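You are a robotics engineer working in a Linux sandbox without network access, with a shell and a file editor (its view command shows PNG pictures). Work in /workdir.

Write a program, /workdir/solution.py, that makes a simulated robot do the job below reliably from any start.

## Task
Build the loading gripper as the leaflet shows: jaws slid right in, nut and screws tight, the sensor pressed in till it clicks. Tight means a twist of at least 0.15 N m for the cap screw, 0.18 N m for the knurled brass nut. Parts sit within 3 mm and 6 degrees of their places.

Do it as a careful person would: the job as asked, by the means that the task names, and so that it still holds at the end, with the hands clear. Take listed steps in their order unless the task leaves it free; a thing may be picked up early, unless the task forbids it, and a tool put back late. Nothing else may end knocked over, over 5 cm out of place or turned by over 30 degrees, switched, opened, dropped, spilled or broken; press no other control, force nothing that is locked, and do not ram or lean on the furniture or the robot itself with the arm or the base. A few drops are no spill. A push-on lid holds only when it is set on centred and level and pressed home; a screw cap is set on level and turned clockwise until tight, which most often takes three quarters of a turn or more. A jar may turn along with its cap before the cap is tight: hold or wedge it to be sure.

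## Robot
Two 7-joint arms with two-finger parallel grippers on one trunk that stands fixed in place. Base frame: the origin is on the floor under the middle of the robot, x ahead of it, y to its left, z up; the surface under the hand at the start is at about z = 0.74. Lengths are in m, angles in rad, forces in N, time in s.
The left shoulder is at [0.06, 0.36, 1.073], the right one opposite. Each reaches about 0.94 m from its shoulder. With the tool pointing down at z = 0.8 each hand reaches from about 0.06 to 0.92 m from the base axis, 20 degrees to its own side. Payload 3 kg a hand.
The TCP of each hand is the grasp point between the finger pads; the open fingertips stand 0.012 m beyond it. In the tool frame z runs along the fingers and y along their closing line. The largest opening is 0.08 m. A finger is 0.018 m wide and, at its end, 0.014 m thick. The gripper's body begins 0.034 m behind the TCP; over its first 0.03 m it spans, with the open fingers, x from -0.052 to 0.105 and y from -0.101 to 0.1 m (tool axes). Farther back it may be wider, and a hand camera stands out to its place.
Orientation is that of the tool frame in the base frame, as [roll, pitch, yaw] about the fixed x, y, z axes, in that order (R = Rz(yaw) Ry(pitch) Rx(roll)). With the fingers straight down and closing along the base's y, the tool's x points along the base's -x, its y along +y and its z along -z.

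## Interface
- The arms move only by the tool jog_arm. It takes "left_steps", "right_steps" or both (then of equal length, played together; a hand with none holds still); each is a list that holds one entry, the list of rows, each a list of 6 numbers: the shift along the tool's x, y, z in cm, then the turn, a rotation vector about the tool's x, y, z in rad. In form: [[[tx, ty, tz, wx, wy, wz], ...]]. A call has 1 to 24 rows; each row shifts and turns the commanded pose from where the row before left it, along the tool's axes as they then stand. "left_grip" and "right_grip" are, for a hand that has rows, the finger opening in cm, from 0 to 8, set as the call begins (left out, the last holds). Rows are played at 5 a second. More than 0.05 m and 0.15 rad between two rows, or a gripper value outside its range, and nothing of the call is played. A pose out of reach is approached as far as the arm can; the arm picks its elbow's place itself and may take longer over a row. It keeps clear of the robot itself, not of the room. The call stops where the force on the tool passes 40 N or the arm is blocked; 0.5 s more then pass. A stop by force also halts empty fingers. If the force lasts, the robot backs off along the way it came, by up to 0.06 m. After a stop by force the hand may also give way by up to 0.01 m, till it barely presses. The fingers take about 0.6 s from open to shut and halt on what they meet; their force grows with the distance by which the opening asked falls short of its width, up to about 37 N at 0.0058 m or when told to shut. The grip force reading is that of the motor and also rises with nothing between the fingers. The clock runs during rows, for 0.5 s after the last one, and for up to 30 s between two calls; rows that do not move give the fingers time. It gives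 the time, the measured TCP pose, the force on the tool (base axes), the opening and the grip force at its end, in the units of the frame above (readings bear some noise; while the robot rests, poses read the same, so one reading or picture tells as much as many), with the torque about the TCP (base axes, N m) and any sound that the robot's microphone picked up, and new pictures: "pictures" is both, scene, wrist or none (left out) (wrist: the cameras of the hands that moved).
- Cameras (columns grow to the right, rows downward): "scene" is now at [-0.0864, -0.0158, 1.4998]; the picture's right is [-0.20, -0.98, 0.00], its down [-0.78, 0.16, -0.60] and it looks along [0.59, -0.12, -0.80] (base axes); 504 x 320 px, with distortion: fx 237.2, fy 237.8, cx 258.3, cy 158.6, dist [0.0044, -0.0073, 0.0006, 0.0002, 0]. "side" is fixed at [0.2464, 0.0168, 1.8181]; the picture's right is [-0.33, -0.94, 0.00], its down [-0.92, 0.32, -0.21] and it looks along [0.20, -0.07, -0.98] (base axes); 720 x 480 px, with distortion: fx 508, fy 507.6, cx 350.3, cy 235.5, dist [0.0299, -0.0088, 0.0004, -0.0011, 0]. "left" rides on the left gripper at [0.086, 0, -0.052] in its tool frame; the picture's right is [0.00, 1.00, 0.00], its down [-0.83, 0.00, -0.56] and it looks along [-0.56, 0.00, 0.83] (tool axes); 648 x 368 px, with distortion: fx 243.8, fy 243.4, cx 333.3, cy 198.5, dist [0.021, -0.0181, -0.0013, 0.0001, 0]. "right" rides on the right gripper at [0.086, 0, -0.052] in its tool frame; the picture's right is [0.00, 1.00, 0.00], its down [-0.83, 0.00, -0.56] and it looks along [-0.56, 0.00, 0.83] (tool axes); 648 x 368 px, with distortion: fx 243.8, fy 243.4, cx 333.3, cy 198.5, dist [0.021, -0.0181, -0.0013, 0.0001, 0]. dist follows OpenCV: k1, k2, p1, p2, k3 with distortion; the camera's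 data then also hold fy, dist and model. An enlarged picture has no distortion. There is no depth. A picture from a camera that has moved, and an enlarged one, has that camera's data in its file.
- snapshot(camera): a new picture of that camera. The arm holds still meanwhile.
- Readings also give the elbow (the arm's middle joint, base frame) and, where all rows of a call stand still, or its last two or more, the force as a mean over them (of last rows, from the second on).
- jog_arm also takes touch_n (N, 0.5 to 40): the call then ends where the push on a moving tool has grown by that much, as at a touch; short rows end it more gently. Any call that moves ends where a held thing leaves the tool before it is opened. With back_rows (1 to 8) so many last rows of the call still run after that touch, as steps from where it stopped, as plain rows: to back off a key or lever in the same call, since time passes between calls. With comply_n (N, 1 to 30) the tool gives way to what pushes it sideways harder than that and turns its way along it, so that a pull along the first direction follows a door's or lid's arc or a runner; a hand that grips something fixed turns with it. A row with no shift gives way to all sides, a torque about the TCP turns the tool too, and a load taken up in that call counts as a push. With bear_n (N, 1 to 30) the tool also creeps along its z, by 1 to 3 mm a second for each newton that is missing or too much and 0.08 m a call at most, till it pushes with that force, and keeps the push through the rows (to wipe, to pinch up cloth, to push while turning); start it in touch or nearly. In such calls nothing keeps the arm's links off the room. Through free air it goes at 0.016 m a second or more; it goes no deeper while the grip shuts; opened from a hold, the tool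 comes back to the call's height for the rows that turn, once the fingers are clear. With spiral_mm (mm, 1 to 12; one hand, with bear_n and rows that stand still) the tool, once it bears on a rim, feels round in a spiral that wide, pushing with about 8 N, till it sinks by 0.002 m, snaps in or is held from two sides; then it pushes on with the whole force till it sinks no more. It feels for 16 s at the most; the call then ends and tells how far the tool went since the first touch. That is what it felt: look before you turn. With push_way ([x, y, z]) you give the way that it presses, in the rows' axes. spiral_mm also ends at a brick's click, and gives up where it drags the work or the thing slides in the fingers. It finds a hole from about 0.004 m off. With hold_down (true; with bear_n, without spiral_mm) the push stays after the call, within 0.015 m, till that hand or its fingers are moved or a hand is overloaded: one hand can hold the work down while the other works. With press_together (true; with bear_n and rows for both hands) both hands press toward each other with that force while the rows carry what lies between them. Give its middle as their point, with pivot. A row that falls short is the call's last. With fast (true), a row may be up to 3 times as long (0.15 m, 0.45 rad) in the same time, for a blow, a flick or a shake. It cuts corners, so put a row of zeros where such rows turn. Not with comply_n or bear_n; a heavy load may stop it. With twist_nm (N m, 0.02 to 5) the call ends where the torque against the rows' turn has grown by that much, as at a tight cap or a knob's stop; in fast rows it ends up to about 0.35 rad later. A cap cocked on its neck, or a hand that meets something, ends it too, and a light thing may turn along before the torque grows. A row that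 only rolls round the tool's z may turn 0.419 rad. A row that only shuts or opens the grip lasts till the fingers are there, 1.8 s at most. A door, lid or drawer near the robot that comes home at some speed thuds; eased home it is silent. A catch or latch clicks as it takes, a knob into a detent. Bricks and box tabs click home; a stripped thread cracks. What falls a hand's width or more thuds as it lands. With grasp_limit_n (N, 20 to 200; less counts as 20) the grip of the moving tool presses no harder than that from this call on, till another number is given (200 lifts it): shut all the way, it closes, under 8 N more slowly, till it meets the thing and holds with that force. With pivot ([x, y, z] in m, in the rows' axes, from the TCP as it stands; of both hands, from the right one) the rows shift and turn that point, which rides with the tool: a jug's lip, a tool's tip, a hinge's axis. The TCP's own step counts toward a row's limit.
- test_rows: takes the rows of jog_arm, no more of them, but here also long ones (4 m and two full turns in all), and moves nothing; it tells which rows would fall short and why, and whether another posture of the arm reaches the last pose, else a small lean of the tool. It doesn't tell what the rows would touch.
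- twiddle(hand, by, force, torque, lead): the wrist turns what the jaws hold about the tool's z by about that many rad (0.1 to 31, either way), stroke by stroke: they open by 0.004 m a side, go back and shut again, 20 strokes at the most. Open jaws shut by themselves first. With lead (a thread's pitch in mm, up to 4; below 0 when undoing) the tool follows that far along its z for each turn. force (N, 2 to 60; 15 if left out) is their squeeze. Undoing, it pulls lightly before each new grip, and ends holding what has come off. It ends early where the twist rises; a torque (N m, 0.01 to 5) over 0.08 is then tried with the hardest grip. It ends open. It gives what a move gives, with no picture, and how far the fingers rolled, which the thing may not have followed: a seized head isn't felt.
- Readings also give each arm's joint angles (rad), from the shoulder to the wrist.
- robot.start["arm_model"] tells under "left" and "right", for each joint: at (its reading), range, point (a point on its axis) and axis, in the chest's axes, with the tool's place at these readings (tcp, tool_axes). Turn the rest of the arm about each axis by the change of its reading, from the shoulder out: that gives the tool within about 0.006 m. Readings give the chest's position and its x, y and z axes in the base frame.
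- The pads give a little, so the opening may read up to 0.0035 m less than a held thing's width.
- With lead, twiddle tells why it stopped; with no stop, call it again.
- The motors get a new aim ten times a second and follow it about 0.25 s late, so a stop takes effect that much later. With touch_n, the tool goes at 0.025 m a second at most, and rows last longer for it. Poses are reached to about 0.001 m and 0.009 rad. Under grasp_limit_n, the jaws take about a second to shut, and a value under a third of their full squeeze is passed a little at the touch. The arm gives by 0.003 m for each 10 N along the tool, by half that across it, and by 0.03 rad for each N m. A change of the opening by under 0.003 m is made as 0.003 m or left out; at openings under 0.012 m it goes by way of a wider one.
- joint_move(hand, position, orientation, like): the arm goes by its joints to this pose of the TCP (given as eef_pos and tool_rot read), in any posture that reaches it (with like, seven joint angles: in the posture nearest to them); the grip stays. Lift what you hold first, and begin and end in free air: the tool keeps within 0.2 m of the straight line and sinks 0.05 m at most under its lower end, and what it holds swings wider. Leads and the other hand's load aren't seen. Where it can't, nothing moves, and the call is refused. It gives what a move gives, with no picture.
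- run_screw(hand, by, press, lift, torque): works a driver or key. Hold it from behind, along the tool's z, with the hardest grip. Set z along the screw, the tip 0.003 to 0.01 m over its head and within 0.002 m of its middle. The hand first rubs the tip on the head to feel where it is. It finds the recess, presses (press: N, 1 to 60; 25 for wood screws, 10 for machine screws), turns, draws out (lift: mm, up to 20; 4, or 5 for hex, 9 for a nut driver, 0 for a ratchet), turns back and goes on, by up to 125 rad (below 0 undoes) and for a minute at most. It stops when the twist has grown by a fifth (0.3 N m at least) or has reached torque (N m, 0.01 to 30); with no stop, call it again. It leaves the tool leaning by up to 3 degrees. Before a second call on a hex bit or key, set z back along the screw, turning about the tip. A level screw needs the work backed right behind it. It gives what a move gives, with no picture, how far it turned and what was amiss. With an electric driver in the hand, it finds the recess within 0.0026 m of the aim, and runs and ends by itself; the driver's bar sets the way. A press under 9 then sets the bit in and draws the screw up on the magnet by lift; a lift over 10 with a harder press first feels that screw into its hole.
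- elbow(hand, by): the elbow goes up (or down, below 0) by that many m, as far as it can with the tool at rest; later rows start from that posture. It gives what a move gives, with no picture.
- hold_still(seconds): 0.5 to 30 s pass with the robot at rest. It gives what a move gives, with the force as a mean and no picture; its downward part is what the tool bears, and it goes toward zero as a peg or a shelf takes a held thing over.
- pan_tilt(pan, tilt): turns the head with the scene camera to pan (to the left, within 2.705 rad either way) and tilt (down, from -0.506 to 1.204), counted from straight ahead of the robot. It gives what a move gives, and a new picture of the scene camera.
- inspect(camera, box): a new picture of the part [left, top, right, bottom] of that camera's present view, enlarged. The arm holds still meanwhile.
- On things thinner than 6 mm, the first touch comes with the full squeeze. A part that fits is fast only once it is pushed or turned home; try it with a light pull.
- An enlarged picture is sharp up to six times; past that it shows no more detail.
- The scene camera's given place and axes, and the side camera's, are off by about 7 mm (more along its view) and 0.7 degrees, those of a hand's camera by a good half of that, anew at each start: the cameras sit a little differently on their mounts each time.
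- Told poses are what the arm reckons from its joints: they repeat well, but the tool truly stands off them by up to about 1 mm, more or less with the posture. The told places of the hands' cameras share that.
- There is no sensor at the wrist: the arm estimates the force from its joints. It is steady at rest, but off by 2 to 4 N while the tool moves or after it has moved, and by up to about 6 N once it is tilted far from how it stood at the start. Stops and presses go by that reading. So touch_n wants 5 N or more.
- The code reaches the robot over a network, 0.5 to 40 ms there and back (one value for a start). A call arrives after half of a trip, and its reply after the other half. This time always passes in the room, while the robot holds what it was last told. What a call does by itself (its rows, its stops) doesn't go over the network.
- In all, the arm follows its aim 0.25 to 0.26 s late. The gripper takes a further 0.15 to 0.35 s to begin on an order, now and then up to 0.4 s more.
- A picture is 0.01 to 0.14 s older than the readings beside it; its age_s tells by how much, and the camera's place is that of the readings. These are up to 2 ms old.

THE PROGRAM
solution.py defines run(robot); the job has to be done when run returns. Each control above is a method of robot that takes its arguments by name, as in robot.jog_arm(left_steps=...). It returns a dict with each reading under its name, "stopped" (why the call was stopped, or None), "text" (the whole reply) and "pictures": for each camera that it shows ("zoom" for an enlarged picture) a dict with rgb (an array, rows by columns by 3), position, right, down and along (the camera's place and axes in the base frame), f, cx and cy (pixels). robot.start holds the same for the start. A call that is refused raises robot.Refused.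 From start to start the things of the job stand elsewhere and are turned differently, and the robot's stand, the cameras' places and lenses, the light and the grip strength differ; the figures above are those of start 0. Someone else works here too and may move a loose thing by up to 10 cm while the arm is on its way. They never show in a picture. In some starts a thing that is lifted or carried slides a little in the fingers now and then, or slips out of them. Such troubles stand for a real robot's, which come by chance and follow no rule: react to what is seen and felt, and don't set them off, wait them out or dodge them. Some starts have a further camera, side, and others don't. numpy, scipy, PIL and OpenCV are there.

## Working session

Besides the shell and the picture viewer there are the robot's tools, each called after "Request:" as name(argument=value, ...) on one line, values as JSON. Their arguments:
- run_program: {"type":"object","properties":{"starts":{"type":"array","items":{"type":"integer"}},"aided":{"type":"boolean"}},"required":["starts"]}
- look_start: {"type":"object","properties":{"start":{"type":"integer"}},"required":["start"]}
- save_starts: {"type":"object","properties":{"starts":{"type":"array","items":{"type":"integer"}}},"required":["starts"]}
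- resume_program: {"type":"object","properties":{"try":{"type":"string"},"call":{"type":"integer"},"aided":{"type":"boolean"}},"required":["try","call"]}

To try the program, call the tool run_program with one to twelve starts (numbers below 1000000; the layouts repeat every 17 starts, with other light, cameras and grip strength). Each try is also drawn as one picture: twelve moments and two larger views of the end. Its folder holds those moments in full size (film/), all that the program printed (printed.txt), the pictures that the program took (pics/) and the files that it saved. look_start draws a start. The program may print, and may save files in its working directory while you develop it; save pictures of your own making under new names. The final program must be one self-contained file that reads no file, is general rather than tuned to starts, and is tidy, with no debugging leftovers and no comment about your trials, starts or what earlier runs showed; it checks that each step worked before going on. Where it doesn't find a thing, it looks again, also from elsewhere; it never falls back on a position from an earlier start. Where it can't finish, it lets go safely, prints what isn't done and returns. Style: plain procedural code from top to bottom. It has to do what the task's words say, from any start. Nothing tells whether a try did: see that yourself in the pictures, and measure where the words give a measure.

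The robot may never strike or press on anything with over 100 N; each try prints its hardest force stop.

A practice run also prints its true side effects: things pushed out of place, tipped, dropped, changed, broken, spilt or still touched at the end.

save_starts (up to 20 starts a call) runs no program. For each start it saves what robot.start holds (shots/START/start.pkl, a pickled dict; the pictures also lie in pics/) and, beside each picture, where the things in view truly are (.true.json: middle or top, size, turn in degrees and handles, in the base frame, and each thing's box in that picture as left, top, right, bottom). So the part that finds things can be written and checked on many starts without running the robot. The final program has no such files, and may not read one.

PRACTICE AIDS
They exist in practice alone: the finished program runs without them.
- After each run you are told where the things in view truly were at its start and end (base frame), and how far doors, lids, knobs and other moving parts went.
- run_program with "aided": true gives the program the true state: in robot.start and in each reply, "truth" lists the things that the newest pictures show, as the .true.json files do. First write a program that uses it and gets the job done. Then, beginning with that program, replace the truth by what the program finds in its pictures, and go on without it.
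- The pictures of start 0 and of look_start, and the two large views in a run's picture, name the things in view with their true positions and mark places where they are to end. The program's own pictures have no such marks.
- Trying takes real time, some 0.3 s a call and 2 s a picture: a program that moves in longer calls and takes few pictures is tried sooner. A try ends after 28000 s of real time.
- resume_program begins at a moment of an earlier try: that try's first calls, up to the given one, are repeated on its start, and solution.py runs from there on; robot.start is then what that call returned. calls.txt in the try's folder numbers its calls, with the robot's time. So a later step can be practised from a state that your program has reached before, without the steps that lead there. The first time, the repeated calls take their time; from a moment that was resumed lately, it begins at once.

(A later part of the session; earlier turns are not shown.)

```bash
cd /workdir; f(){ grep -v "arrive" runs/045_start$1/log.txt | sed 's/np.float64//g' | cut -c1-200; }; f 26 | tail -12; echo; f 25 | grep -B4 -A2 TROUBLE | grep -v "^--" | cut -c1-150; echo; f 31 | grep -B6 -A3 "TROUBLE no hand" | cut -c1-220; echo; f 32 | grep -B7 -A4 "TROUBLE the robot\|TROUBLE it is"
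```

```text
[225 c156]   fitted jaw [-0.383  0.672 -0.348  3.442 -1.504  1.178] 0.93
[225 c156] CHECKPOINT jaw1
[225 c156] jaw 1 out -0.3823376199392631
[225 c156] clearing jaw left 1.94 1.96 [ 0.503 -0.045  0.757] 0.02 20 3789
[238 c160]   sight jaw [-0.309  0.953  0.32   7.605  0.165 -7.964] 0.85
[240 c163]   sight jaw [ 0.421 -0.289 -0.365 -1.315 -5.587 -0.149] 0.9
[243 c165]   creep [ 0.067 -0.57  -0.798 -1.329 -3.531  4.647] [ 1.9  1.4 -1.7] 
[244 c166]   creep [-0.081 -0.377 -0.53  -1.324 -1.531  4.656] [ 1.5  2.1 -1.5] 
[245 c167]   grip 17.7 31.6 [ 1.   2.1 -1.3]
[251 c169] DROP joint_move [496.3 137.7 861.8] 88 lean 20.2 F [ 4.7  0.7 -0.9] T [-0.05  0.45 -0.1 ] w 0.0 24.7 ['heard: thud', 'stopped (left hand): the held thing left the tool; the commanded pose i
[253 c170] put down jaw [0.451 0.231 0.755] [-0.233 -0.25  -0.94 ] [-0.004 -0.003  1.   ]
[260 c172]   creep [ 0.107 -0.034  0.329 -3.01   3.937  1.585] [ 1.9 -0.8 -0.6] 

[858 c538]   stroke 4 -3.5 [-0.136 -0.175 17.241] 1.229 False
[863 c541]   held [ 0.186 -0.014 -0.019  0.033  4.759  0.225] 0.95 17.7
[869 c544]   stroke 5 -4.0 [ 0.608 -0.798 16.792] 1.239 False
[874 c547]   held [ 0.286  0.009 -0.014  1.871  7.763 -1.077] 0.96 17.7
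[874 c547] TROUBLE the key has slid in the fingers
[877 c548]   creep [0.217 0.002 0.23  0.    0.    0.   ] [-0.1 -1.2 -0.1] 
[879 c551]   held [ 0.033 -0.009 -0.139 -0.186 -3.147  0.143] 0.94 17.7
[978 c611]   stroke 8 -7.9 [-0.367  0.068 13.003] 1.285 False
[983 c614]   held [ 0.323 -0.026  0.076 -0.152  6.577  0.927] 0.95 17.7
[989 c617]   stroke 9 -8.3 [-0.206  0.334 16.509] 1.286 False
[995 c620]   held [0.123 0.002 0.108 0.712 2.279 0.17 ] 0.95 17.7
[995 c620] TROUBLE the key has slid in the fingers
[997 c621]   creep [0.098 0.001 0.4   0.    0.    0.   ] [-0.1 -0.4 -0.2] 
[1000 c624]   held [-0.034 -0.011 -0.308 -0.314 -7.838 -0.134] 0.94 17.7
[1147 c728]   stroke 6 -4.5 [-0.285  0.56  16.804] 1.197 False
[1152 c731]   held [ 0.289  0.005  0.069 -1.375  5.071 -0.292] 0.87 17.7
[1158 c734]   stroke 7 -4.9 [-0.134  0.694 16.332] 1.204 False
[1164 c737]   held [ 0.167  0.019 -0.016 -0.284 -0.2    0.583] 0.87 17.7
[1164 c737] TROUBLE the key has slid in the fingers
[1166 c738]   creep [-0.073 -0.405 -0.625  0.     0.     0.   ] [-0.6 -1.  -0.8] 
[1168 c741]   held [ 0.002 -0.023 -0.119 -0.024 -2.87   0.325] 0.9 17.7
[1385 c880]   stroke 8 -5.7 [ 0.164 -0.415 15.592] 1.349 False
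[1390 c883]   held [ 0.203  0.006 -0.062 -2.099 -0.19   0.781] 0.87 17.7
[1396 c886]   stroke 9 -6.1 [ 0.208 -0.51  15.23 ] 1.354 False
[1402 c889]   held [ 0.251  0.012  0.126  1.862  4.503 -1.073] 0.89 17.7
[1402 c889] TROUBLE the key has slid in the fingers
[1404 c890]   creep [-0.339 -0.291 -0.5    0.906 -1.997  1.786] [-0.8 -1.  -1.6] 
[1406 c893]   held [-0.089 -0.023 -0.166 -0.317 -4.155  0.809] 0.89 17.7
[1439 c921]   body [ 0.14  -0.061  0.465 -0.    -0.     1.484] 0.91
[1439 c922]   slider finger [ -0.039  -0.694  -0.728  -1.383   0.351 -11.998] 0.67
[1439 c923]   slider finger [ -0.005  -0.59   -0.695  -0.67    0.673 -12.839] 0.68
[1439 c924]   held [ 0.511 -0.203 -0.61  -2.317 -0.862  1.333] 0.95 17.7
[1439 c924] TROUBLE the key has slid in the fingers
[1439 c925]   held [ 0.004 -0.022 -0.04  -0.087 -0.732  0.616] 0.96 17.7
[1439 c925] onward key right to screw 3.66

[770 c439] clearing finger left 2.22 3.0 [ 0.456 -0.015  0.752] 0.012 10 18881
[808 c443]   sight finger [ -0.4    -1.529  -0.672  -6.124  -3.478 -39.746] 0.84
[811 c446]   sight finger [-0.683  0.431  0.087 -5.317 -0.434 -2.547] 0.85
[813 c448]   creep [-0.334  0.164 -0.175 -2.35   3.219  0.928] [-1.6 -1.7  0.7] 
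[814 c449]   creep [-0.354  0.327  0.444 -2.35   3.219  0.928] [-1.1 -2.   0.2] 
[815 c450]   grip 10.1 26.9 [ 0.1 -2.   1.4]
[818 c451] TROUBLE no hand can get there
[818 c451] TROUBLE no hand can get there
[826 c453] put down finger [0.406 0.153 0.804] [-0.554 -0.791 -0.259] [0.021 0.094 0.995]
[834 c455]   creep [-0.457 -0.408  0.727 -3.501 -3.013 -1.873] [-4.1 -5.  -5. ] 
[840 c462] closer finger [0.44  0.171 0.751] [('table', False, 0.751, 0.8)]

[190 c129]   creep [-4.997  0.663  3.243 -6.2    1.876 -8.334] [-0.7  0.1  3.8] stopped in row 8 (left hand): the force on the tool changed 
[192 c130]   creep [-6.201  0.889  2.743  2.728  1.847  0.859] [-0.8  0.7  2.1] stopped in row 5 (left hand): the force on the tool changed 
[193 c131]   creep [-0.062 -0.619 -1.341 -0.274 -2.151  0.833] [ 1.7 -0.2  0. ] 
[193 c131] TROUBLE the jaw sticks in its slot
[196 c132]   creep [ 0.212 -0.193 -0.899  0.989 -1.006  0.994] [ 1.2  1.1 -2.8] 
[197 c133] jaw 0 out -0.3133690239211992
[198 c135]   held [ -1.216  -0.073   0.966  -0.612 -14.238   3.315] 0.26 18.0
[198 c135] TROUBLE it is not clear how the jaw sits in the fingers
[198 c135] jaw 0 out -0.3133690239211992
[203 c136] put down jaw [0.37  0.2   0.753] [ 0.  0. -1.] [-0.008  0.005  1.   ]
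[207 c137]   creep [-0.209 -0.013 23.9    3.593 -0.007  3.896] [0.7 0.8 0.6] stopped in row 18 (left hand): the force on the tool changed
[208 c138]   creep [-0.209 -0.013 23.9    3.593 -0.007  3.896] [0.9 0.6 0.4] stopped in row 3 (left hand): the force on the tool changed 
--
[889 c500]   creep [ 0.012  0.111  0.089  0.598  0.318 -0.028] [-1.1  1.1  2.1] 
[890 c501]   creep [ 0.13   0.103 -0.101  0.598  0.318 -0.028] [-0.1  0.7  0.6] 
[891 c502]   grip 12.0 45.2 [0.  0.7 0.6]
[895 c505]   held [  0.041   0.029   0.092  -0.428 -20.706   1.598] 0.89 12.0
[897 c506] REFUSED [ 0.291 -0.379  0.017  2.402  0.044  1.206  0.365] [ 2.663  1.24  -1.652  2.317 -0.092  0.859  1.563] [ 0.449 -0.229  1.09 ] [0.383 0.035 1.09 ]
[900 c507] REFUSED [ 1.44   0.415 -0.785  2.36  -0.047  1.033  0.977] [ 2.663  1.24  -1.652  2.317 -0.092  0.859  1.563] [ 0.407 -0.167  0.838] [0.383 0.035 1.09 ]
[901 c508] REFUSED [ 2.047  0.813 -1.216  2.34  -0.086  0.944  1.283] [ 2.663  1.24  -1.652  2.317 -0.092  0.859  1.563] [ 0.445 -0.13   0.885] [0.383 0.035 1.09 ]
[901 c508] TROUBLE the robot refused joint_move: it found no way there; nothing moved
[904 c509]   creep [-0.306 -0.505  0.437  0.     0.     0.   ] [ 0.7 -0.2  0.1] 
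[906 c512]   held [ 0.519  0.064 -0.26   0.39  14.43  -1.428] 0.92 12.0
[906 c512] onward screw right to fitted 4.32
[909 c515]   body [-0.228 -1.094 -0.252 -0.    -0.     0.053] 0.84
```

```bash
cd /workdir && ls src dev old && wc -l src/* && cat dev/build.sh && cat dev/debug.py && cat dev/sub.py
```

```text
dev:
ba.py
build.sh
debug.py
dimfit.py
dims.py
dims2.py
dims3.py
drag.py
e1.py
e2.py
e3.py
e4.py
e40.py
e41.py
e42.py
e5.py
e6.py
e7.py
e8.py
env.py
lg.sh
lib0.py
meas.py
mont.py
sub.py
t1.py
t10.py
t11.py
t12.py
t13.py
t14.py
t15.py
t16.py
t17.py
t18.py
t19.py
t2.py
t20.py
t21.py
t22.py
t23.py
t24.py
t3.py
t4.py
t5.py
t6.py
t7.py
t7b.py
t8.py
t9.py
t_body.py

old:
src_035
src_037
src_041
src_042
src_a

src:
10_geometry.py
20_shapes.py
25_parts.py
30_fit.py
35_find.py
40_arm.py
45_room.py
50_look.py
55_plan.py
60_carry.py
70_steps.py
    87 src/10_geometry.py
    92 src/20_shapes.py
   184 src/25_parts.py
   122 src/30_fit.py
   340 src/35_find.py
   187 src/40_arm.py
   121 src/45_room.py
   216 src/50_look.py
   288 src/55_plan.py
   422 src/60_carry.py
   339 src/70_steps.py
  2398 total
#!/bin/bash
# build.sh [dev files...]: joins the sources into solution.py
cd /workdir; cat src/[0-9]*.py "$@" > solution.py; python3 -c "import ast;ast.parse(open('/workdir/solution.py').read())"


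import pickle, time
np.set_printoptions(precision=3, suppress=True, linewidth=200)
LOG = open('log.txt', 'w')
def note(*a):
    print(f"[{state['now'].get('clock', 0):.0f} c{state.get('calls', 0)}]", *a, file=LOG, flush=True)
def keep(name, data):
    slim = lambda vs: [{k: v for k, v in w.items() if k in ('rgb', 'camera', 'f', 'centre', 'hand', 'tool', 'opening', 'noise')} for w in vs]
    if name == 'survey': data = [slim(vs) for vs in data]
    if name.startswith('look'): data = slim(data)
    name = name.replace(' ', '_')
    pickle.dump((data, {k: v for k, v in state.items() if k not in ('robot', 'now')}, list(TRUTH.values())), open(name + '.pkl', 'wb'))
TRUTH = {}
plain_call = call
def call(name, **a):
    try: r = plain_call(name, **a)
    except Trouble as e:
        if 'refused' not in str(e): state['calls'] = state.get('calls', 0) + 1; say('DROP ' + name, HANDS[min((0, 1), key=lambda h: reading(HANDS[h], 'width'))], state['now'])
        raise
    state['calls'] = state.get('calls', 0) + 1
    if r.get('stopped') and 'as much as was asked' not in r['stopped']: note('STOP', name, r['stopped'])
    if 'heard' in r['text']: note('HEARD', [l for l in r['text'].splitlines() if 'heard' in l])
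    for t in r.get('truth', []): TRUTH[(t['name'], tuple(t['centre']))] = t
    return r
def show(view, shape, pose, others=()):
    im = (255 * (view['rgb'][..., ::-1] / 255) ** 0.8).astype(np.uint8).copy()
    p, t = seen_edges(view, shape, pose, others)
    if len(p):
        px, n, o, s = find_edges(view, pose, p, t, 3); m, w = choose_edges(o, s, 1.0)
        for (u, v), mm, ww in zip(px, m, w):
            cv2.circle(im, (int(u * 16), int(v * 16)), 14, (0, 255, 0) if abs(mm) < 1.5 and ww > .1 else (255, 0, 255), -1, cv2.LINE_AA, 4)
    cv2.imwrite(f"s{state['calls']:04d}.jpg", im)
    pickle.dump(({k: v for k, v in view.items() if k in ('rgb', 'camera', 'f', 'centre', 'hand', 'tool', 'opening')}, [k for k in SHAPES if SHAPES[k] is shape][0], pose,
                 [(t['kind'], t['pose'], t['at']) for t in state['things']], {h: (t['kind'], p) for h, (t, p) in state['held'].items()}), open(f"s{state['calls']:04d}.pkl", 'wb'))
def checkpoint(name):
    note('CHECKPOINT', name); keep(name, None)
def resume(robot, f):
    d, st, tr = pickle.load(open(f, 'rb')); state.update(st, robot=robot, now=robot.start); state['at rest'] = False; state.setdefault('sounds', ''); state.setdefault('spin', 0.0); state.setdefault('doubted', []); [l.setdefault('looks', 1) for l in state['lost']]; [t.update(pose=squared(t['pose'])) for t in state['things']]; state.setdefault('aim', {h: tool(h) for h in HANDS})

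def say(tag,h,r):
    note(tag,(tool(h)[:3,3]/MM).round(1),round(heading(tool(h))/DEG),'lean',round(np.arccos(min(1,-tool(h)[2,2]))/DEG,1),'F',reading(h,'force'),'T',reading(h,'torque'),'w',reading(h,'width'),reading(h,'grip_force'),
         [l for l in r['text'].splitlines() if not l.startswith(('left_','right_','chest','head','clock','left j','right j'))])
def sub(f,a,b):
    f='/workdir/src/'+[x for x in __import__('os').listdir('/workdir/src') if x.startswith(f)][0]
    s=open(f).read(); assert s.count(a)==1,(f,a,s.count(a)); open(f,'w').write(s.replace(a,b))
def redef(f,name,new):
    import re,os
    f='/workdir/src/'+[x for x in os.listdir('/workdir/src') if x.startswith(f)][0]
    s=open(f).read(); m=re.search(r'^def '+name+r'\(.*?(?=^\S|\Z)(?<=\n)',s[:],re.S|re.M)
    i=m.start(); j=re.compile(r'\n\n\n|\Z').search(s,i).start()
    tail=s[j:] if j<len(s) else '\n'
    s=s[:i]+new.strip('\n')+tail if new.strip() else s[:i]+tail.lstrip('\n')
    open(f,'w').write(s)
```

```bash
cd /workdir && cat src/60_carry.py
```

```text
# ---------------------------------------------------------------- measuring from near by

def close_up(hand, thing, margin=8 * MM, pose=None):
    return zoom_on(hand, apply(thing['pose'] if pose is None else pose, SHAPES[thing['kind']]['corners']), margin)


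def follow(things, old, new):
    """Moves things along with something whose pose has changed."""
    for thing in things:
        thing['pose'] = squared(new @ inv(old) @ thing['pose'])


def resight_body(hand):
    """Measures the body afresh with this hand's camera; all that sits on it follows."""
    chuck, shape = things_of('chuck')[0], SHAPES['chuck']
    view = zoom_on(hand, apply(chuck['pose'], shape['corners'][shape['corners'][:, 2] > -1 * MM]), 0)
    seen, share = fit_pose(view, shape, chuck['pose'], [1 * MM, 1 * MM, 1 * MM, 1e-5, 1e-5, 0.005], screens(view, chuck), 2.5 * MM)
    note('  body', gap(chuck['pose'], seen) / MM, round(share, 2))
    if share > 0.35:
        follow(things_of('chuck', 'holder', 'plate') + things_of(*KINDS, at='fitted'), chuck['pose'], seen)
    return seen


def still_there(view, thing):
    shape, others = SHAPES[thing['kind']], screens(view, thing)
    if shown_share(view, shape, thing['pose'], others) < 0.85:
        return True
    starts = (thing['pose'], scan(view, shape, thing['pose'], 7 * MM, others=others)[1])
    return any(likeness(view, shape, settle(view, shape, start, others), others) > 0.25 for start in starts)


def review(hand):
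    """Looks whether the loose things near the hand are still where they were."""
    view = photograph(hand, WIDE)
    near = [thing for thing in state['things'] if thing['at'] == 'table' and np.linalg.norm((thing['pose'] - tool(hand))[:2, 3]) < 0.22]
    gone = [thing for thing in near if not still_there(view, thing) and not still_there(close_up(hand, thing, 15 * MM), thing)]
    for thing in gone:
        show(view, SHAPES[thing['kind']], thing['pose'])
        forget(thing)
    if gone:
        raise Trouble(f'the {gone[0]["kind"]} has been moved')


def sight_loose(hand, thing):
    """Measures a loose thing. Returns the move that leads from its old pose to the new."""
    view, shape = close_up(hand, thing), SHAPES[thing['kind']]
    others, propped = screens(view, thing), thing.get('propped')
    starts = [thing['pose'], scan(view, shape, thing['pose'], 6 * MM, others=others, coloured=False)[1]]
    poses = [settle(view, shape, settle(view, shape, start, others, 3 * MM, propped), others, 1 * MM, propped) for start in starts]
    score, seen = max(((edge_share(view, shape, pose, others), pose) for pose in poses), key=lambda pair: pair[0])
    if abs(seen[2, 2]) > 0.99:
        seen = unspun(thing['kind'], seen, thing['pose'])
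    note('  sight', thing['kind'], gap(thing['pose'], seen) / MM, round(score, 2))
    show(view, shape, seen, others)
    if score < 0.35:
        forget(thing)
        review(hand)
        raise Trouble(f'the {thing["kind"]} is not where it was')
    change, thing['pose'] = seen @ inv(thing['pose']), seen
    if score > 0.6:
        thing.pop('score', None)
    return change


def fit_held(view, shape, pose, others):
    """The score and pose of a thing that may have slid and turned between the pads; the least change is the likeliest."""
    pads = view['tool'] @ shift(z=7 * MM)

    def rated(start):
        seen = fit_pose(view, shape, start, [2 * MM, 0.3 * MM, 2 * MM, 0.01, 0.06, 0.01], others, 1 * MM, pads)[0]
        slide = gap(pads, seen @ inv(pose) @ pads)
        return edge_share(view, shape, seen, others) - 8 * np.linalg.norm(slide[:3]) - 0.3 * np.linalg.norm(slide[3:]), seen
    best = rated(pose)
    for angles, reach in (([0], 4 * MM), (range(-30, 31, 3), 9 * MM)):
        if best[0] < 0.8 or len(angles) == 1:
            tried = [scan(view, shape, pads @ turn(Y * angle * DEG) @ inv(pads) @ pose, reach, pads[:3, [0, 2]].T, others, False) for angle in angles]
            best = max([best] + [rated(start) for start in best_of(tried, 4)], key=lambda pair: pair[0])
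    return best


def sight_held(hand):
    """Measures how the held thing sits in the fingers."""
    thing, hold = state['held'][hand]
    shape = SHAPES[thing['kind']]
    view = close_up(hand, thing, 7 * MM, tool(hand) @ hold)
    score, seen = fit_held(view, shape, view['tool'] @ hold, screens(view, thing))
    seen = unspun(thing['kind'], seen, view['tool'] @ hold)
    note('  held', gap(view['tool'] @ shift(z=7 * MM), seen @ inv(hold) @ shift(z=7 * MM)) / MM, round(score, 2), reading(hand, 'width') / MM)
    show(view, shape, seen, screens(view, thing))
    swung = thing['kind'] == 'key' and np.all(seen_edges(view, shape, seen)[0][:, 2] > 15 * MM)  # its tip is behind its handle
    if score < 0.35 or swung:
        thing['puts'] = np.inf
        raise Trouble(f'it is not clear how the {thing["kind"]} sits in the fingers')
    state['held'][hand] = (thing, inv(view['tool']) @ seen)


def riders(thing):
    """The jaw, finger and screw that slide in a slot together with this one of them."""
    body = pose_of('chuck')[:3, 3]
    return [other for other in things_of('jaw', 'finger', 'screw', at='fitted')
            if unit((other['pose'][:3, 3] - body)[:2]) @ unit((thing['pose'][:3, 3] - body)[:2]) > 0]


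def sight_slider(hand, thing):
    """Measures a jaw, or the finger on it, wherever along its slot it stands; its riders follow. Returns its pose."""
    group, shape, old = riders(thing), SHAPES[thing['kind']], thing['pose']
    for slides in ([0], range(-12, 25, 3)):
        view = zoom_on(hand, np.vstack([apply(old @ shift(x * MM), shape['corners']) for x in slides]), 5 * MM)
        tried = []
        for x in slides:
            start = old @ shift(x * MM)
            others = screens(view, *group) + [(other, start @ inv(old) @ at) for other, at in solids_of(group) if at is not old]
            seen = fit_pose(view, shape, start, [1 * MM, 1 * MM, 0.3 * MM, 0.002, 0.002, 0.02], others, 2 * MM)[0]
            tried.append((edge_share(view, shape, seen, others), seen))
        score, seen = max(tried, key=lambda pair: pair[0])
        note('  slider', thing['kind'], gap(old, seen) / MM, round(score, 2))
        show(view, shape, seen, others)
        if score > 0.7 and np.linalg.norm(gap(old, seen)[:3]) < 2 * MM:
            break
    if score < 0.4:
        raise Trouble(f'the {thing["kind"]} is not to be seen in its place')
    follow(group, old, levelled(seen, old))
    return seen


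def sight_base(hand, base):
    """Measures the thing that is to take the held one. Returns its pose."""
    if base['at'] in ('fixed', 'fitted'):
        seen = resight_body(hand)
        if base['kind'] != 'holder':
            return seen if base['kind'] == 'chuck' else sight_slider(hand, base)
    view = close_up(hand, base, 5 * MM)
    shape, others, loose = SHAPES[base['kind']], screens(view, base), base['at'] == 'table'
    if shown_share(view, shape, base['pose'], others) < 0.15:
        return base['pose']
    starts = [base['pose'], scan(view, shape, base['pose'], 5 * MM, others=others, coloured=False)[1]]
    poses = [fit_pose(view, shape, start, [1 * MM, 1 * MM, (1 if loose else 0.3) * MM, 0.002, 0.002, 0.02], others, 2 * MM)[0]
             for start in starts]
    score, seen = max(((edge_share(view, shape, pose, others) - 0.05 * i, pose) for i, pose in enumerate(poses)), key=lambda pair: pair[0])
    note('  base', base['kind'], gap(base['pose'], seen) / MM, round(score, 2))
    show(view, shape, seen, others)
    if score < 0.3:
        if loose:
            forget(base)
        raise Trouble(f'the {base["kind"]} is not where it was')
    base['pose'] = levelled(seen, base['pose'])
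    return seen


def sight_fitted(hand, thing):
    """Measures a thing on the body. Returns its pose and how well that agrees with the picture."""
    resight_body(hand)
    view, shape = close_up(hand, thing, 10 * MM), SHAPES[thing['kind']]
    others, outward = screens(view, thing), unit(np.cross(Z, thing['pose'][:3, 1]))
    starts = [thing['pose'], scan(view, shape, thing['pose'], 9 * MM, (outward, Z), others, False)[1]]
    poses = [unspun(thing['kind'], fit_pose(view, shape, start, [2 * MM] * 3 + [0.01, 0.01, 0.1], others, 2.5 * MM)[0], start)
             for start in starts]
    score, seen = max(((edge_share(view, shape, pose, others) - 0.08 * i, pose) for i, pose in enumerate(poses)), key=lambda pair: pair[0])
    note('  fitted', thing['kind'], gap(thing['pose'], seen) / MM, round(score, 2))
    show(view, shape, seen, others)
    return seen, score


def look_at(thing):
    """Brings a camera to look at a thing on the body from outside. Returns the hand."""
    point = middle_of(thing)
    out = point - pose_of('chuck')[:3, 3]
    yaws = np.arctan2(out[1], out[0]) + np.pi + np.arange(-30, 31, 15) * DEG if np.linalg.norm(out[:2]) > 0.02 else np.arange(12) * 30 * DEG
    height = max(point[2] + 0.08, pose_of('chuck')[2, 3] + 0.115)
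    hand = go_over([shift(*point[:2], height) @ turn(Z * yaw) @ DOWN for yaw in yaws], 0, 0.06)[0]
    if reading(hand, 'width') < 0.055:
        grip(hand, 0.06)
    return hand


def sits(thing, seen, score):
    off = gap(thing['pose'], seen)
    return score > 0.35 and np.linalg.norm(off[:2]) < 2.2 * MM and abs(off[2]) < 2.5 * MM and np.linalg.norm(off[3:]) < 5 * DEG


def confirm(hand, thing):
    """Checks that a thing that has been fitted sits in its place; if not, it counts as loose again."""
    seen, score = sight_fitted(hand, thing)
    if not sits(thing, seen, score):
        seen, score = sight_fitted(look_at(thing), thing)
    if sits(thing, seen, score) or (thing['kind'] == 'jaw' and score > 0.35 and abs(gap(thing['pose'], seen)[2]) < 2.5 * MM):
        thing['pose'] = levelled(seen, thing['pose'])
        return
    thing.update(pose=seen, at='table')
    if score < 0.5:
        forget(thing)
    raise Trouble(f'the {thing["kind"]} does not sit in its place')


# ---------------------------------------------------------------- taking and leaving things

def arrive(hand, target, speed=0.1, **options):
    """A straight move in free air."""
    for _ in range(3):
        reply = move(hand, target, speed, **options)
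        if reply['stopped']:
            raise Trouble(f'the {hand} hand met something: {reply["stopped"]}')
        miss = gap(tool(hand), target)
        note('  arrive', _, miss / MM)
        if np.linalg.norm(miss[:3]) < 1.1 * MM + speed / 100 and np.linalg.norm(miss[3:]) < 0.011:
            return
        state['aim'][hand] = tool(hand)
        options.pop('opening', None)
    if np.linalg.norm(miss[:3]) > 2.5 * MM:
        raise Trouble(f'the {hand} hand cannot get there')


def creep(hand, target, speed, force=8.0):
    """A slow straight move that ends at a touch. Returns how far the hand stayed short of the target.

    The force reading drifts as the arm moves, so a touch counts only if the hand is held up a second time."""
    for _ in range(2):
        reply = move(hand, target, speed, touch_n=force)
        short = np.linalg.norm(gap(tool(hand), target)[:3])
        note('  creep', gap(tool(hand), target) / MM, reading(hand, 'force'), (reply['stopped'] or '')[:60])
        if not reply['stopped'] or short < 2 * MM:
            break
        speed = min(speed, 0.006)
    return short


def grip(hand, opening, squeeze=200):
    jog(hand, [STILL], opening, grasp_limit_n=squeeze)
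    return float(reading(hand, 'width'))


def take(leg):
    thing, hand, pose = leg['thing'], leg['hand'], leg['from']
    thing.setdefault('tried', []).append((hand, leg['grip']))
    travel(hand, hover_over(pose @ leg['grip']), leg['from joints'])
    if reading(hand, 'width') < 0.055:
        grip(hand, 0.06)
    review(hand)
    pose = sight_loose(hand, thing) @ pose
    tip = apply(pose @ leg['grip'], [(x, 0, 12 * MM) for x in (-9 * MM, 9 * MM)])[:, 2].min()
    over = apply(pose, SHAPES[thing['kind']]['corners'])[:, 2].max() + 8 * MM - tip
    arrive(hand, raised(pose @ leg['grip'], over), 0.15, opening=leg['width'] + 2 * PLAY)
    pose = sight_loose(hand, thing) @ pose
    grasp = pose @ leg['grip']
    arrive(hand, raised(grasp, over - 4 * MM), 0.03)
    if creep(hand, raised(grasp, 3 * MM), 0.025) > 2 * MM or creep(hand, grasp, 0.005) > 2 * MM:
        raise Trouble(f'the fingers came down on something by the {thing["kind"]}')
    aside = gap(tool(hand), grasp)[:3] * [1, 0, 1]
    width = grip(hand, 0, 20 if thing['kind'] == 'buffer' else 200)
    note('  grip', width / MM, reading(hand, 'grip_force'), reading(hand, 'force'))
    if width < 2.5 * MM:
        forget(thing)
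    if not (2.5 * MM if 'rough' in leg else leg['width'] - 4 * MM) <= width < leg['width'] + 1.5 * MM:
        raise Trouble(f'the fingers missed the {thing["kind"]}')
    state['held'][hand] = (thing, shift(*aside) @ inv(leg['grip']))
    thing.update(at='hand', propped=False, puts=np.inf if 'rough' in leg else 0)
    lifted = raised(grasp, 0.02)
    jog(hand, rows_to(state['aim'][hand], lifted, 0.035) + rows_to(lifted, hover_over(grasp), 0.1))


def let_go(hand, pose, at):
    """Opens the fingers on a thing that then rests at this pose, and draws the hand up."""
    thing = state['held'].pop(hand)[0]
    thing.update(pose=pose, at=at)
    grip(hand, reading(hand, 'width') + 2 * PLAY + 1 * MM)
    move(hand, raised(tool(hand), 0.02), 0.05)
    move(hand, hover_over(tool(hand)), 0.15, opening=0.06)


def has_slid(leg):
    slide = gap(np.eye(4), shift(z=-7 * MM) @ state['held'][leg['hand']][1] @ leg['grip'] @ shift(z=7 * MM))
    return np.linalg.norm(slide[:3]) > 2 * MM or np.linalg.norm(slide[3:]) > 4 * DEG


def check_hold(leg):
    sight_held(leg['hand'])
    if has_slid(leg):
        raise Trouble(f'the {state["held"][leg["hand"]][0]["kind"]} has slid in the fingers')


def bring(leg):
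    """Carries the held thing over its place and measures both. Returns the thing's pose for letting go, and at rest."""
    hand, place = leg['hand'], leg['site']
    local, lift = inv(place['on']['pose']) @ leg['to'], leg['to'][2, 3] - place['poses'][0][2, 3]
    travel(hand, raised(leg['to'] @ leg['grip'], max(place['entry'] - lift, 0) + place['above']), leg['to joints'])
    base = sight_base(hand, place['on'])
    check_hold(leg)
    return base @ local, raised(base @ local, -lift)


def downward(hand):
    return (-tool(hand)[2, :3]).tolist()


def enter(leg, mouth, depth):
    """Takes the held thing that far into or over what takes it, feeling for the way if it lands on the rim.

    mouth is the tool's pose when the two just meet. Returns the sideways shift that the tool was led by."""
    hand = leg['hand']
    arrive(hand, raised(mouth, 2.5 * MM), 0.04)
    if creep(hand, raised(mouth, -depth), 0.005, 8) > depth - 2.5 * MM:
        reply = jog(hand, [STILL] * 3, bear_n=9, spiral_mm=3.5, push_way=downward(hand))
        note('  spiral', (tool(hand) - mouth)[:3, 3] / MM, reply['text'].splitlines()[-1])
        if mouth[2, 3] - tool(hand)[2, 3] < 2.5 * MM:
            raise Trouble('it does not go in')
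        check_hold(leg)
    aside = (tool(hand) - mouth)[:2, 3]
    return shift(*aside * (np.linalg.norm(aside) > 0.7 * MM))


def lower(leg):
    """Sets the held thing down or puts it over or into what takes it."""
    hand, (pose, rest) = leg['hand'], bring(leg)
    back = inv(state['held'][hand][1])
    mouth, end = raised(rest, leg['site']['entry']) @ back, pose @ back
    way = mouth[2, 3] - end[2, 3]
    if way > 4 * MM:
        end = enter(leg, mouth, min(way, 6 * MM)) @ end
    else:
        arrive(hand, raised(end, 4 * MM), 0.04)
    if way > 12 * MM and creep(hand, raised(end, 3 * MM), 0.02, 12) > 3 * MM:
        raise Trouble('it does not go down')
    if tool(hand)[2, 3] > end[2, 3] + 0.5 * MM and creep(hand, end, 0.005, 8) > 2.5 * MM:
        raise Trouble('it does not go home')
    let_go(hand, rest, leg['site']['at'])


def put_down(hand):
    """Lays the held thing on an open part of the table by touch, as near to its usual face as can be, and each time turned anew."""
    thing, hold = state['held'][hand]
    shape, (_, (leaning,), (height,)) = SHAPES[thing['kind']], laying_down(thing['kind'], inv(hold)[None])
    state['spin'] += 137 * DEG
    spot = open_spot(hand, (0.47, 0.15 * SIDE[hand] + 0.08 * np.sin(state['spin'])), shape['radius'])
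    above = np.linalg.norm(apply(hold, shape['corners']), axis=1).max() + 0.02
    centred = shift(*-apply(leaning @ hold, shape['middle'])[:2]) @ leaning
    poses = [shift(*spot, state['table'] + height) @ turn(Z * state['spin']) @ spin @ centred for spin in SPINS]
    options = {'width': float(reading(hand, 'width')), 'hands': [hand], 'lifts': (0, 2, 5, 10, 20)}
    try:
        pose = go_over(poses[:8], above, **options)[1]
    except Trouble:
        pose = go_over(poses, above, **options)[1]
    note('put down', thing['kind'], pose[:3, 3], pose[:3, 2], (pose @ hold)[2, :3])
    creep(hand, pose, 0.012, 6)
    let_go(hand, tool(hand) @ hold, 'table')
    forget(thing)


def lift_clear(hand):
    """Draws a hand straight up from whatever it was doing; it lets go of what is held fast."""
    state['aim'][hand] = start = tool(hand)
    thing, hold = state['held'].get(hand, (None, np.eye(4)))
    if min(start[2, 3], (start @ hold)[2, 3] + 0.03) > state['table'] + 0.165:
        return
    if thing and creep(hand, raised(start, 0.025), 0.015, 12) > 5 * MM and tool(hand)[2, 3] < start[2, 3] + 0.01:
        move(hand, start, 0.02)
        let_go(hand, start @ hold, 'table')
        return
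    if not thing and reading(hand, 'grip_force') > 10 and reading(hand, 'width') > 2.5 * MM:
        grip(hand, reading(hand, 'width') + 2 * PLAY)
    move(hand, hover_over(tool(hand)), 0.08)


def persist(tries, step, *arguments):
    """Does a step; after a trouble it lifts the hands, looks for what is lost and has another go."""
    for attempt in range(tries):
        try:
            for hand in HANDS if attempt else ():
                lift_clear(hand)
            look_again()
            return step(*arguments)
        except Trouble as trouble:
            print(f'Trouble: {trouble}.')
            note('TROUBLE', trouble)
    raise Trouble(f'{tries} goes have failed')


def pick_up(kind, goals):
    """Takes a thing of this kind, or one that is in its way. Returns the leg if the thing sits in the hand as planned."""
    look_again(needed=None if unfitted(kind) else kind)
    if not unfitted(kind):
        raise Trouble(f'a {kind} is nowhere to be seen')
    leg = choose_leg(kind, goals) or clearing_leg(kind)
    take(leg)
    if 'rough' not in leg:
        sight_held(leg['hand'])
        return None if has_slid(leg) else leg


def go_on_with(hand, kind, goals):
    """The next leg for the thing in this hand; if there is none, or too many have failed, the thing is put down."""
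    thing = state['held'][hand][0]
    if thing['puts'] < 5:
        sight_held(hand)
        leg = onward_leg(hand, goals if thing['puts'] < 3 and thing['kind'] == kind else [])
        if leg:
            return leg
    put_down(hand)


def carry(kind, places, put):
    """Takes a thing of this kind to one of its places, by way of others if it has to be taken anew, and fits it by put."""
    for _ in range(9):
        goals = places()
        leg = go_on_with(*state['held'], kind, goals) if state['held'] else pick_up(kind, goals)
        if not leg:
            continue
        thing = state['held'][leg['hand']][0]
        thing['puts'] += 1
        if any(leg['site'] is goal for goal in goals):
            put(leg)
            if thing['at'] == 'fitted':
                confirm(leg['hand'], thing)
            elif thing['at'] == 'stand':
                sight_loose(leg['hand'], thing)
            thing.update(puts=0, tried=[])
            return
        lower(leg)
    raise Trouble(f'the {kind} does not get to its place')
```

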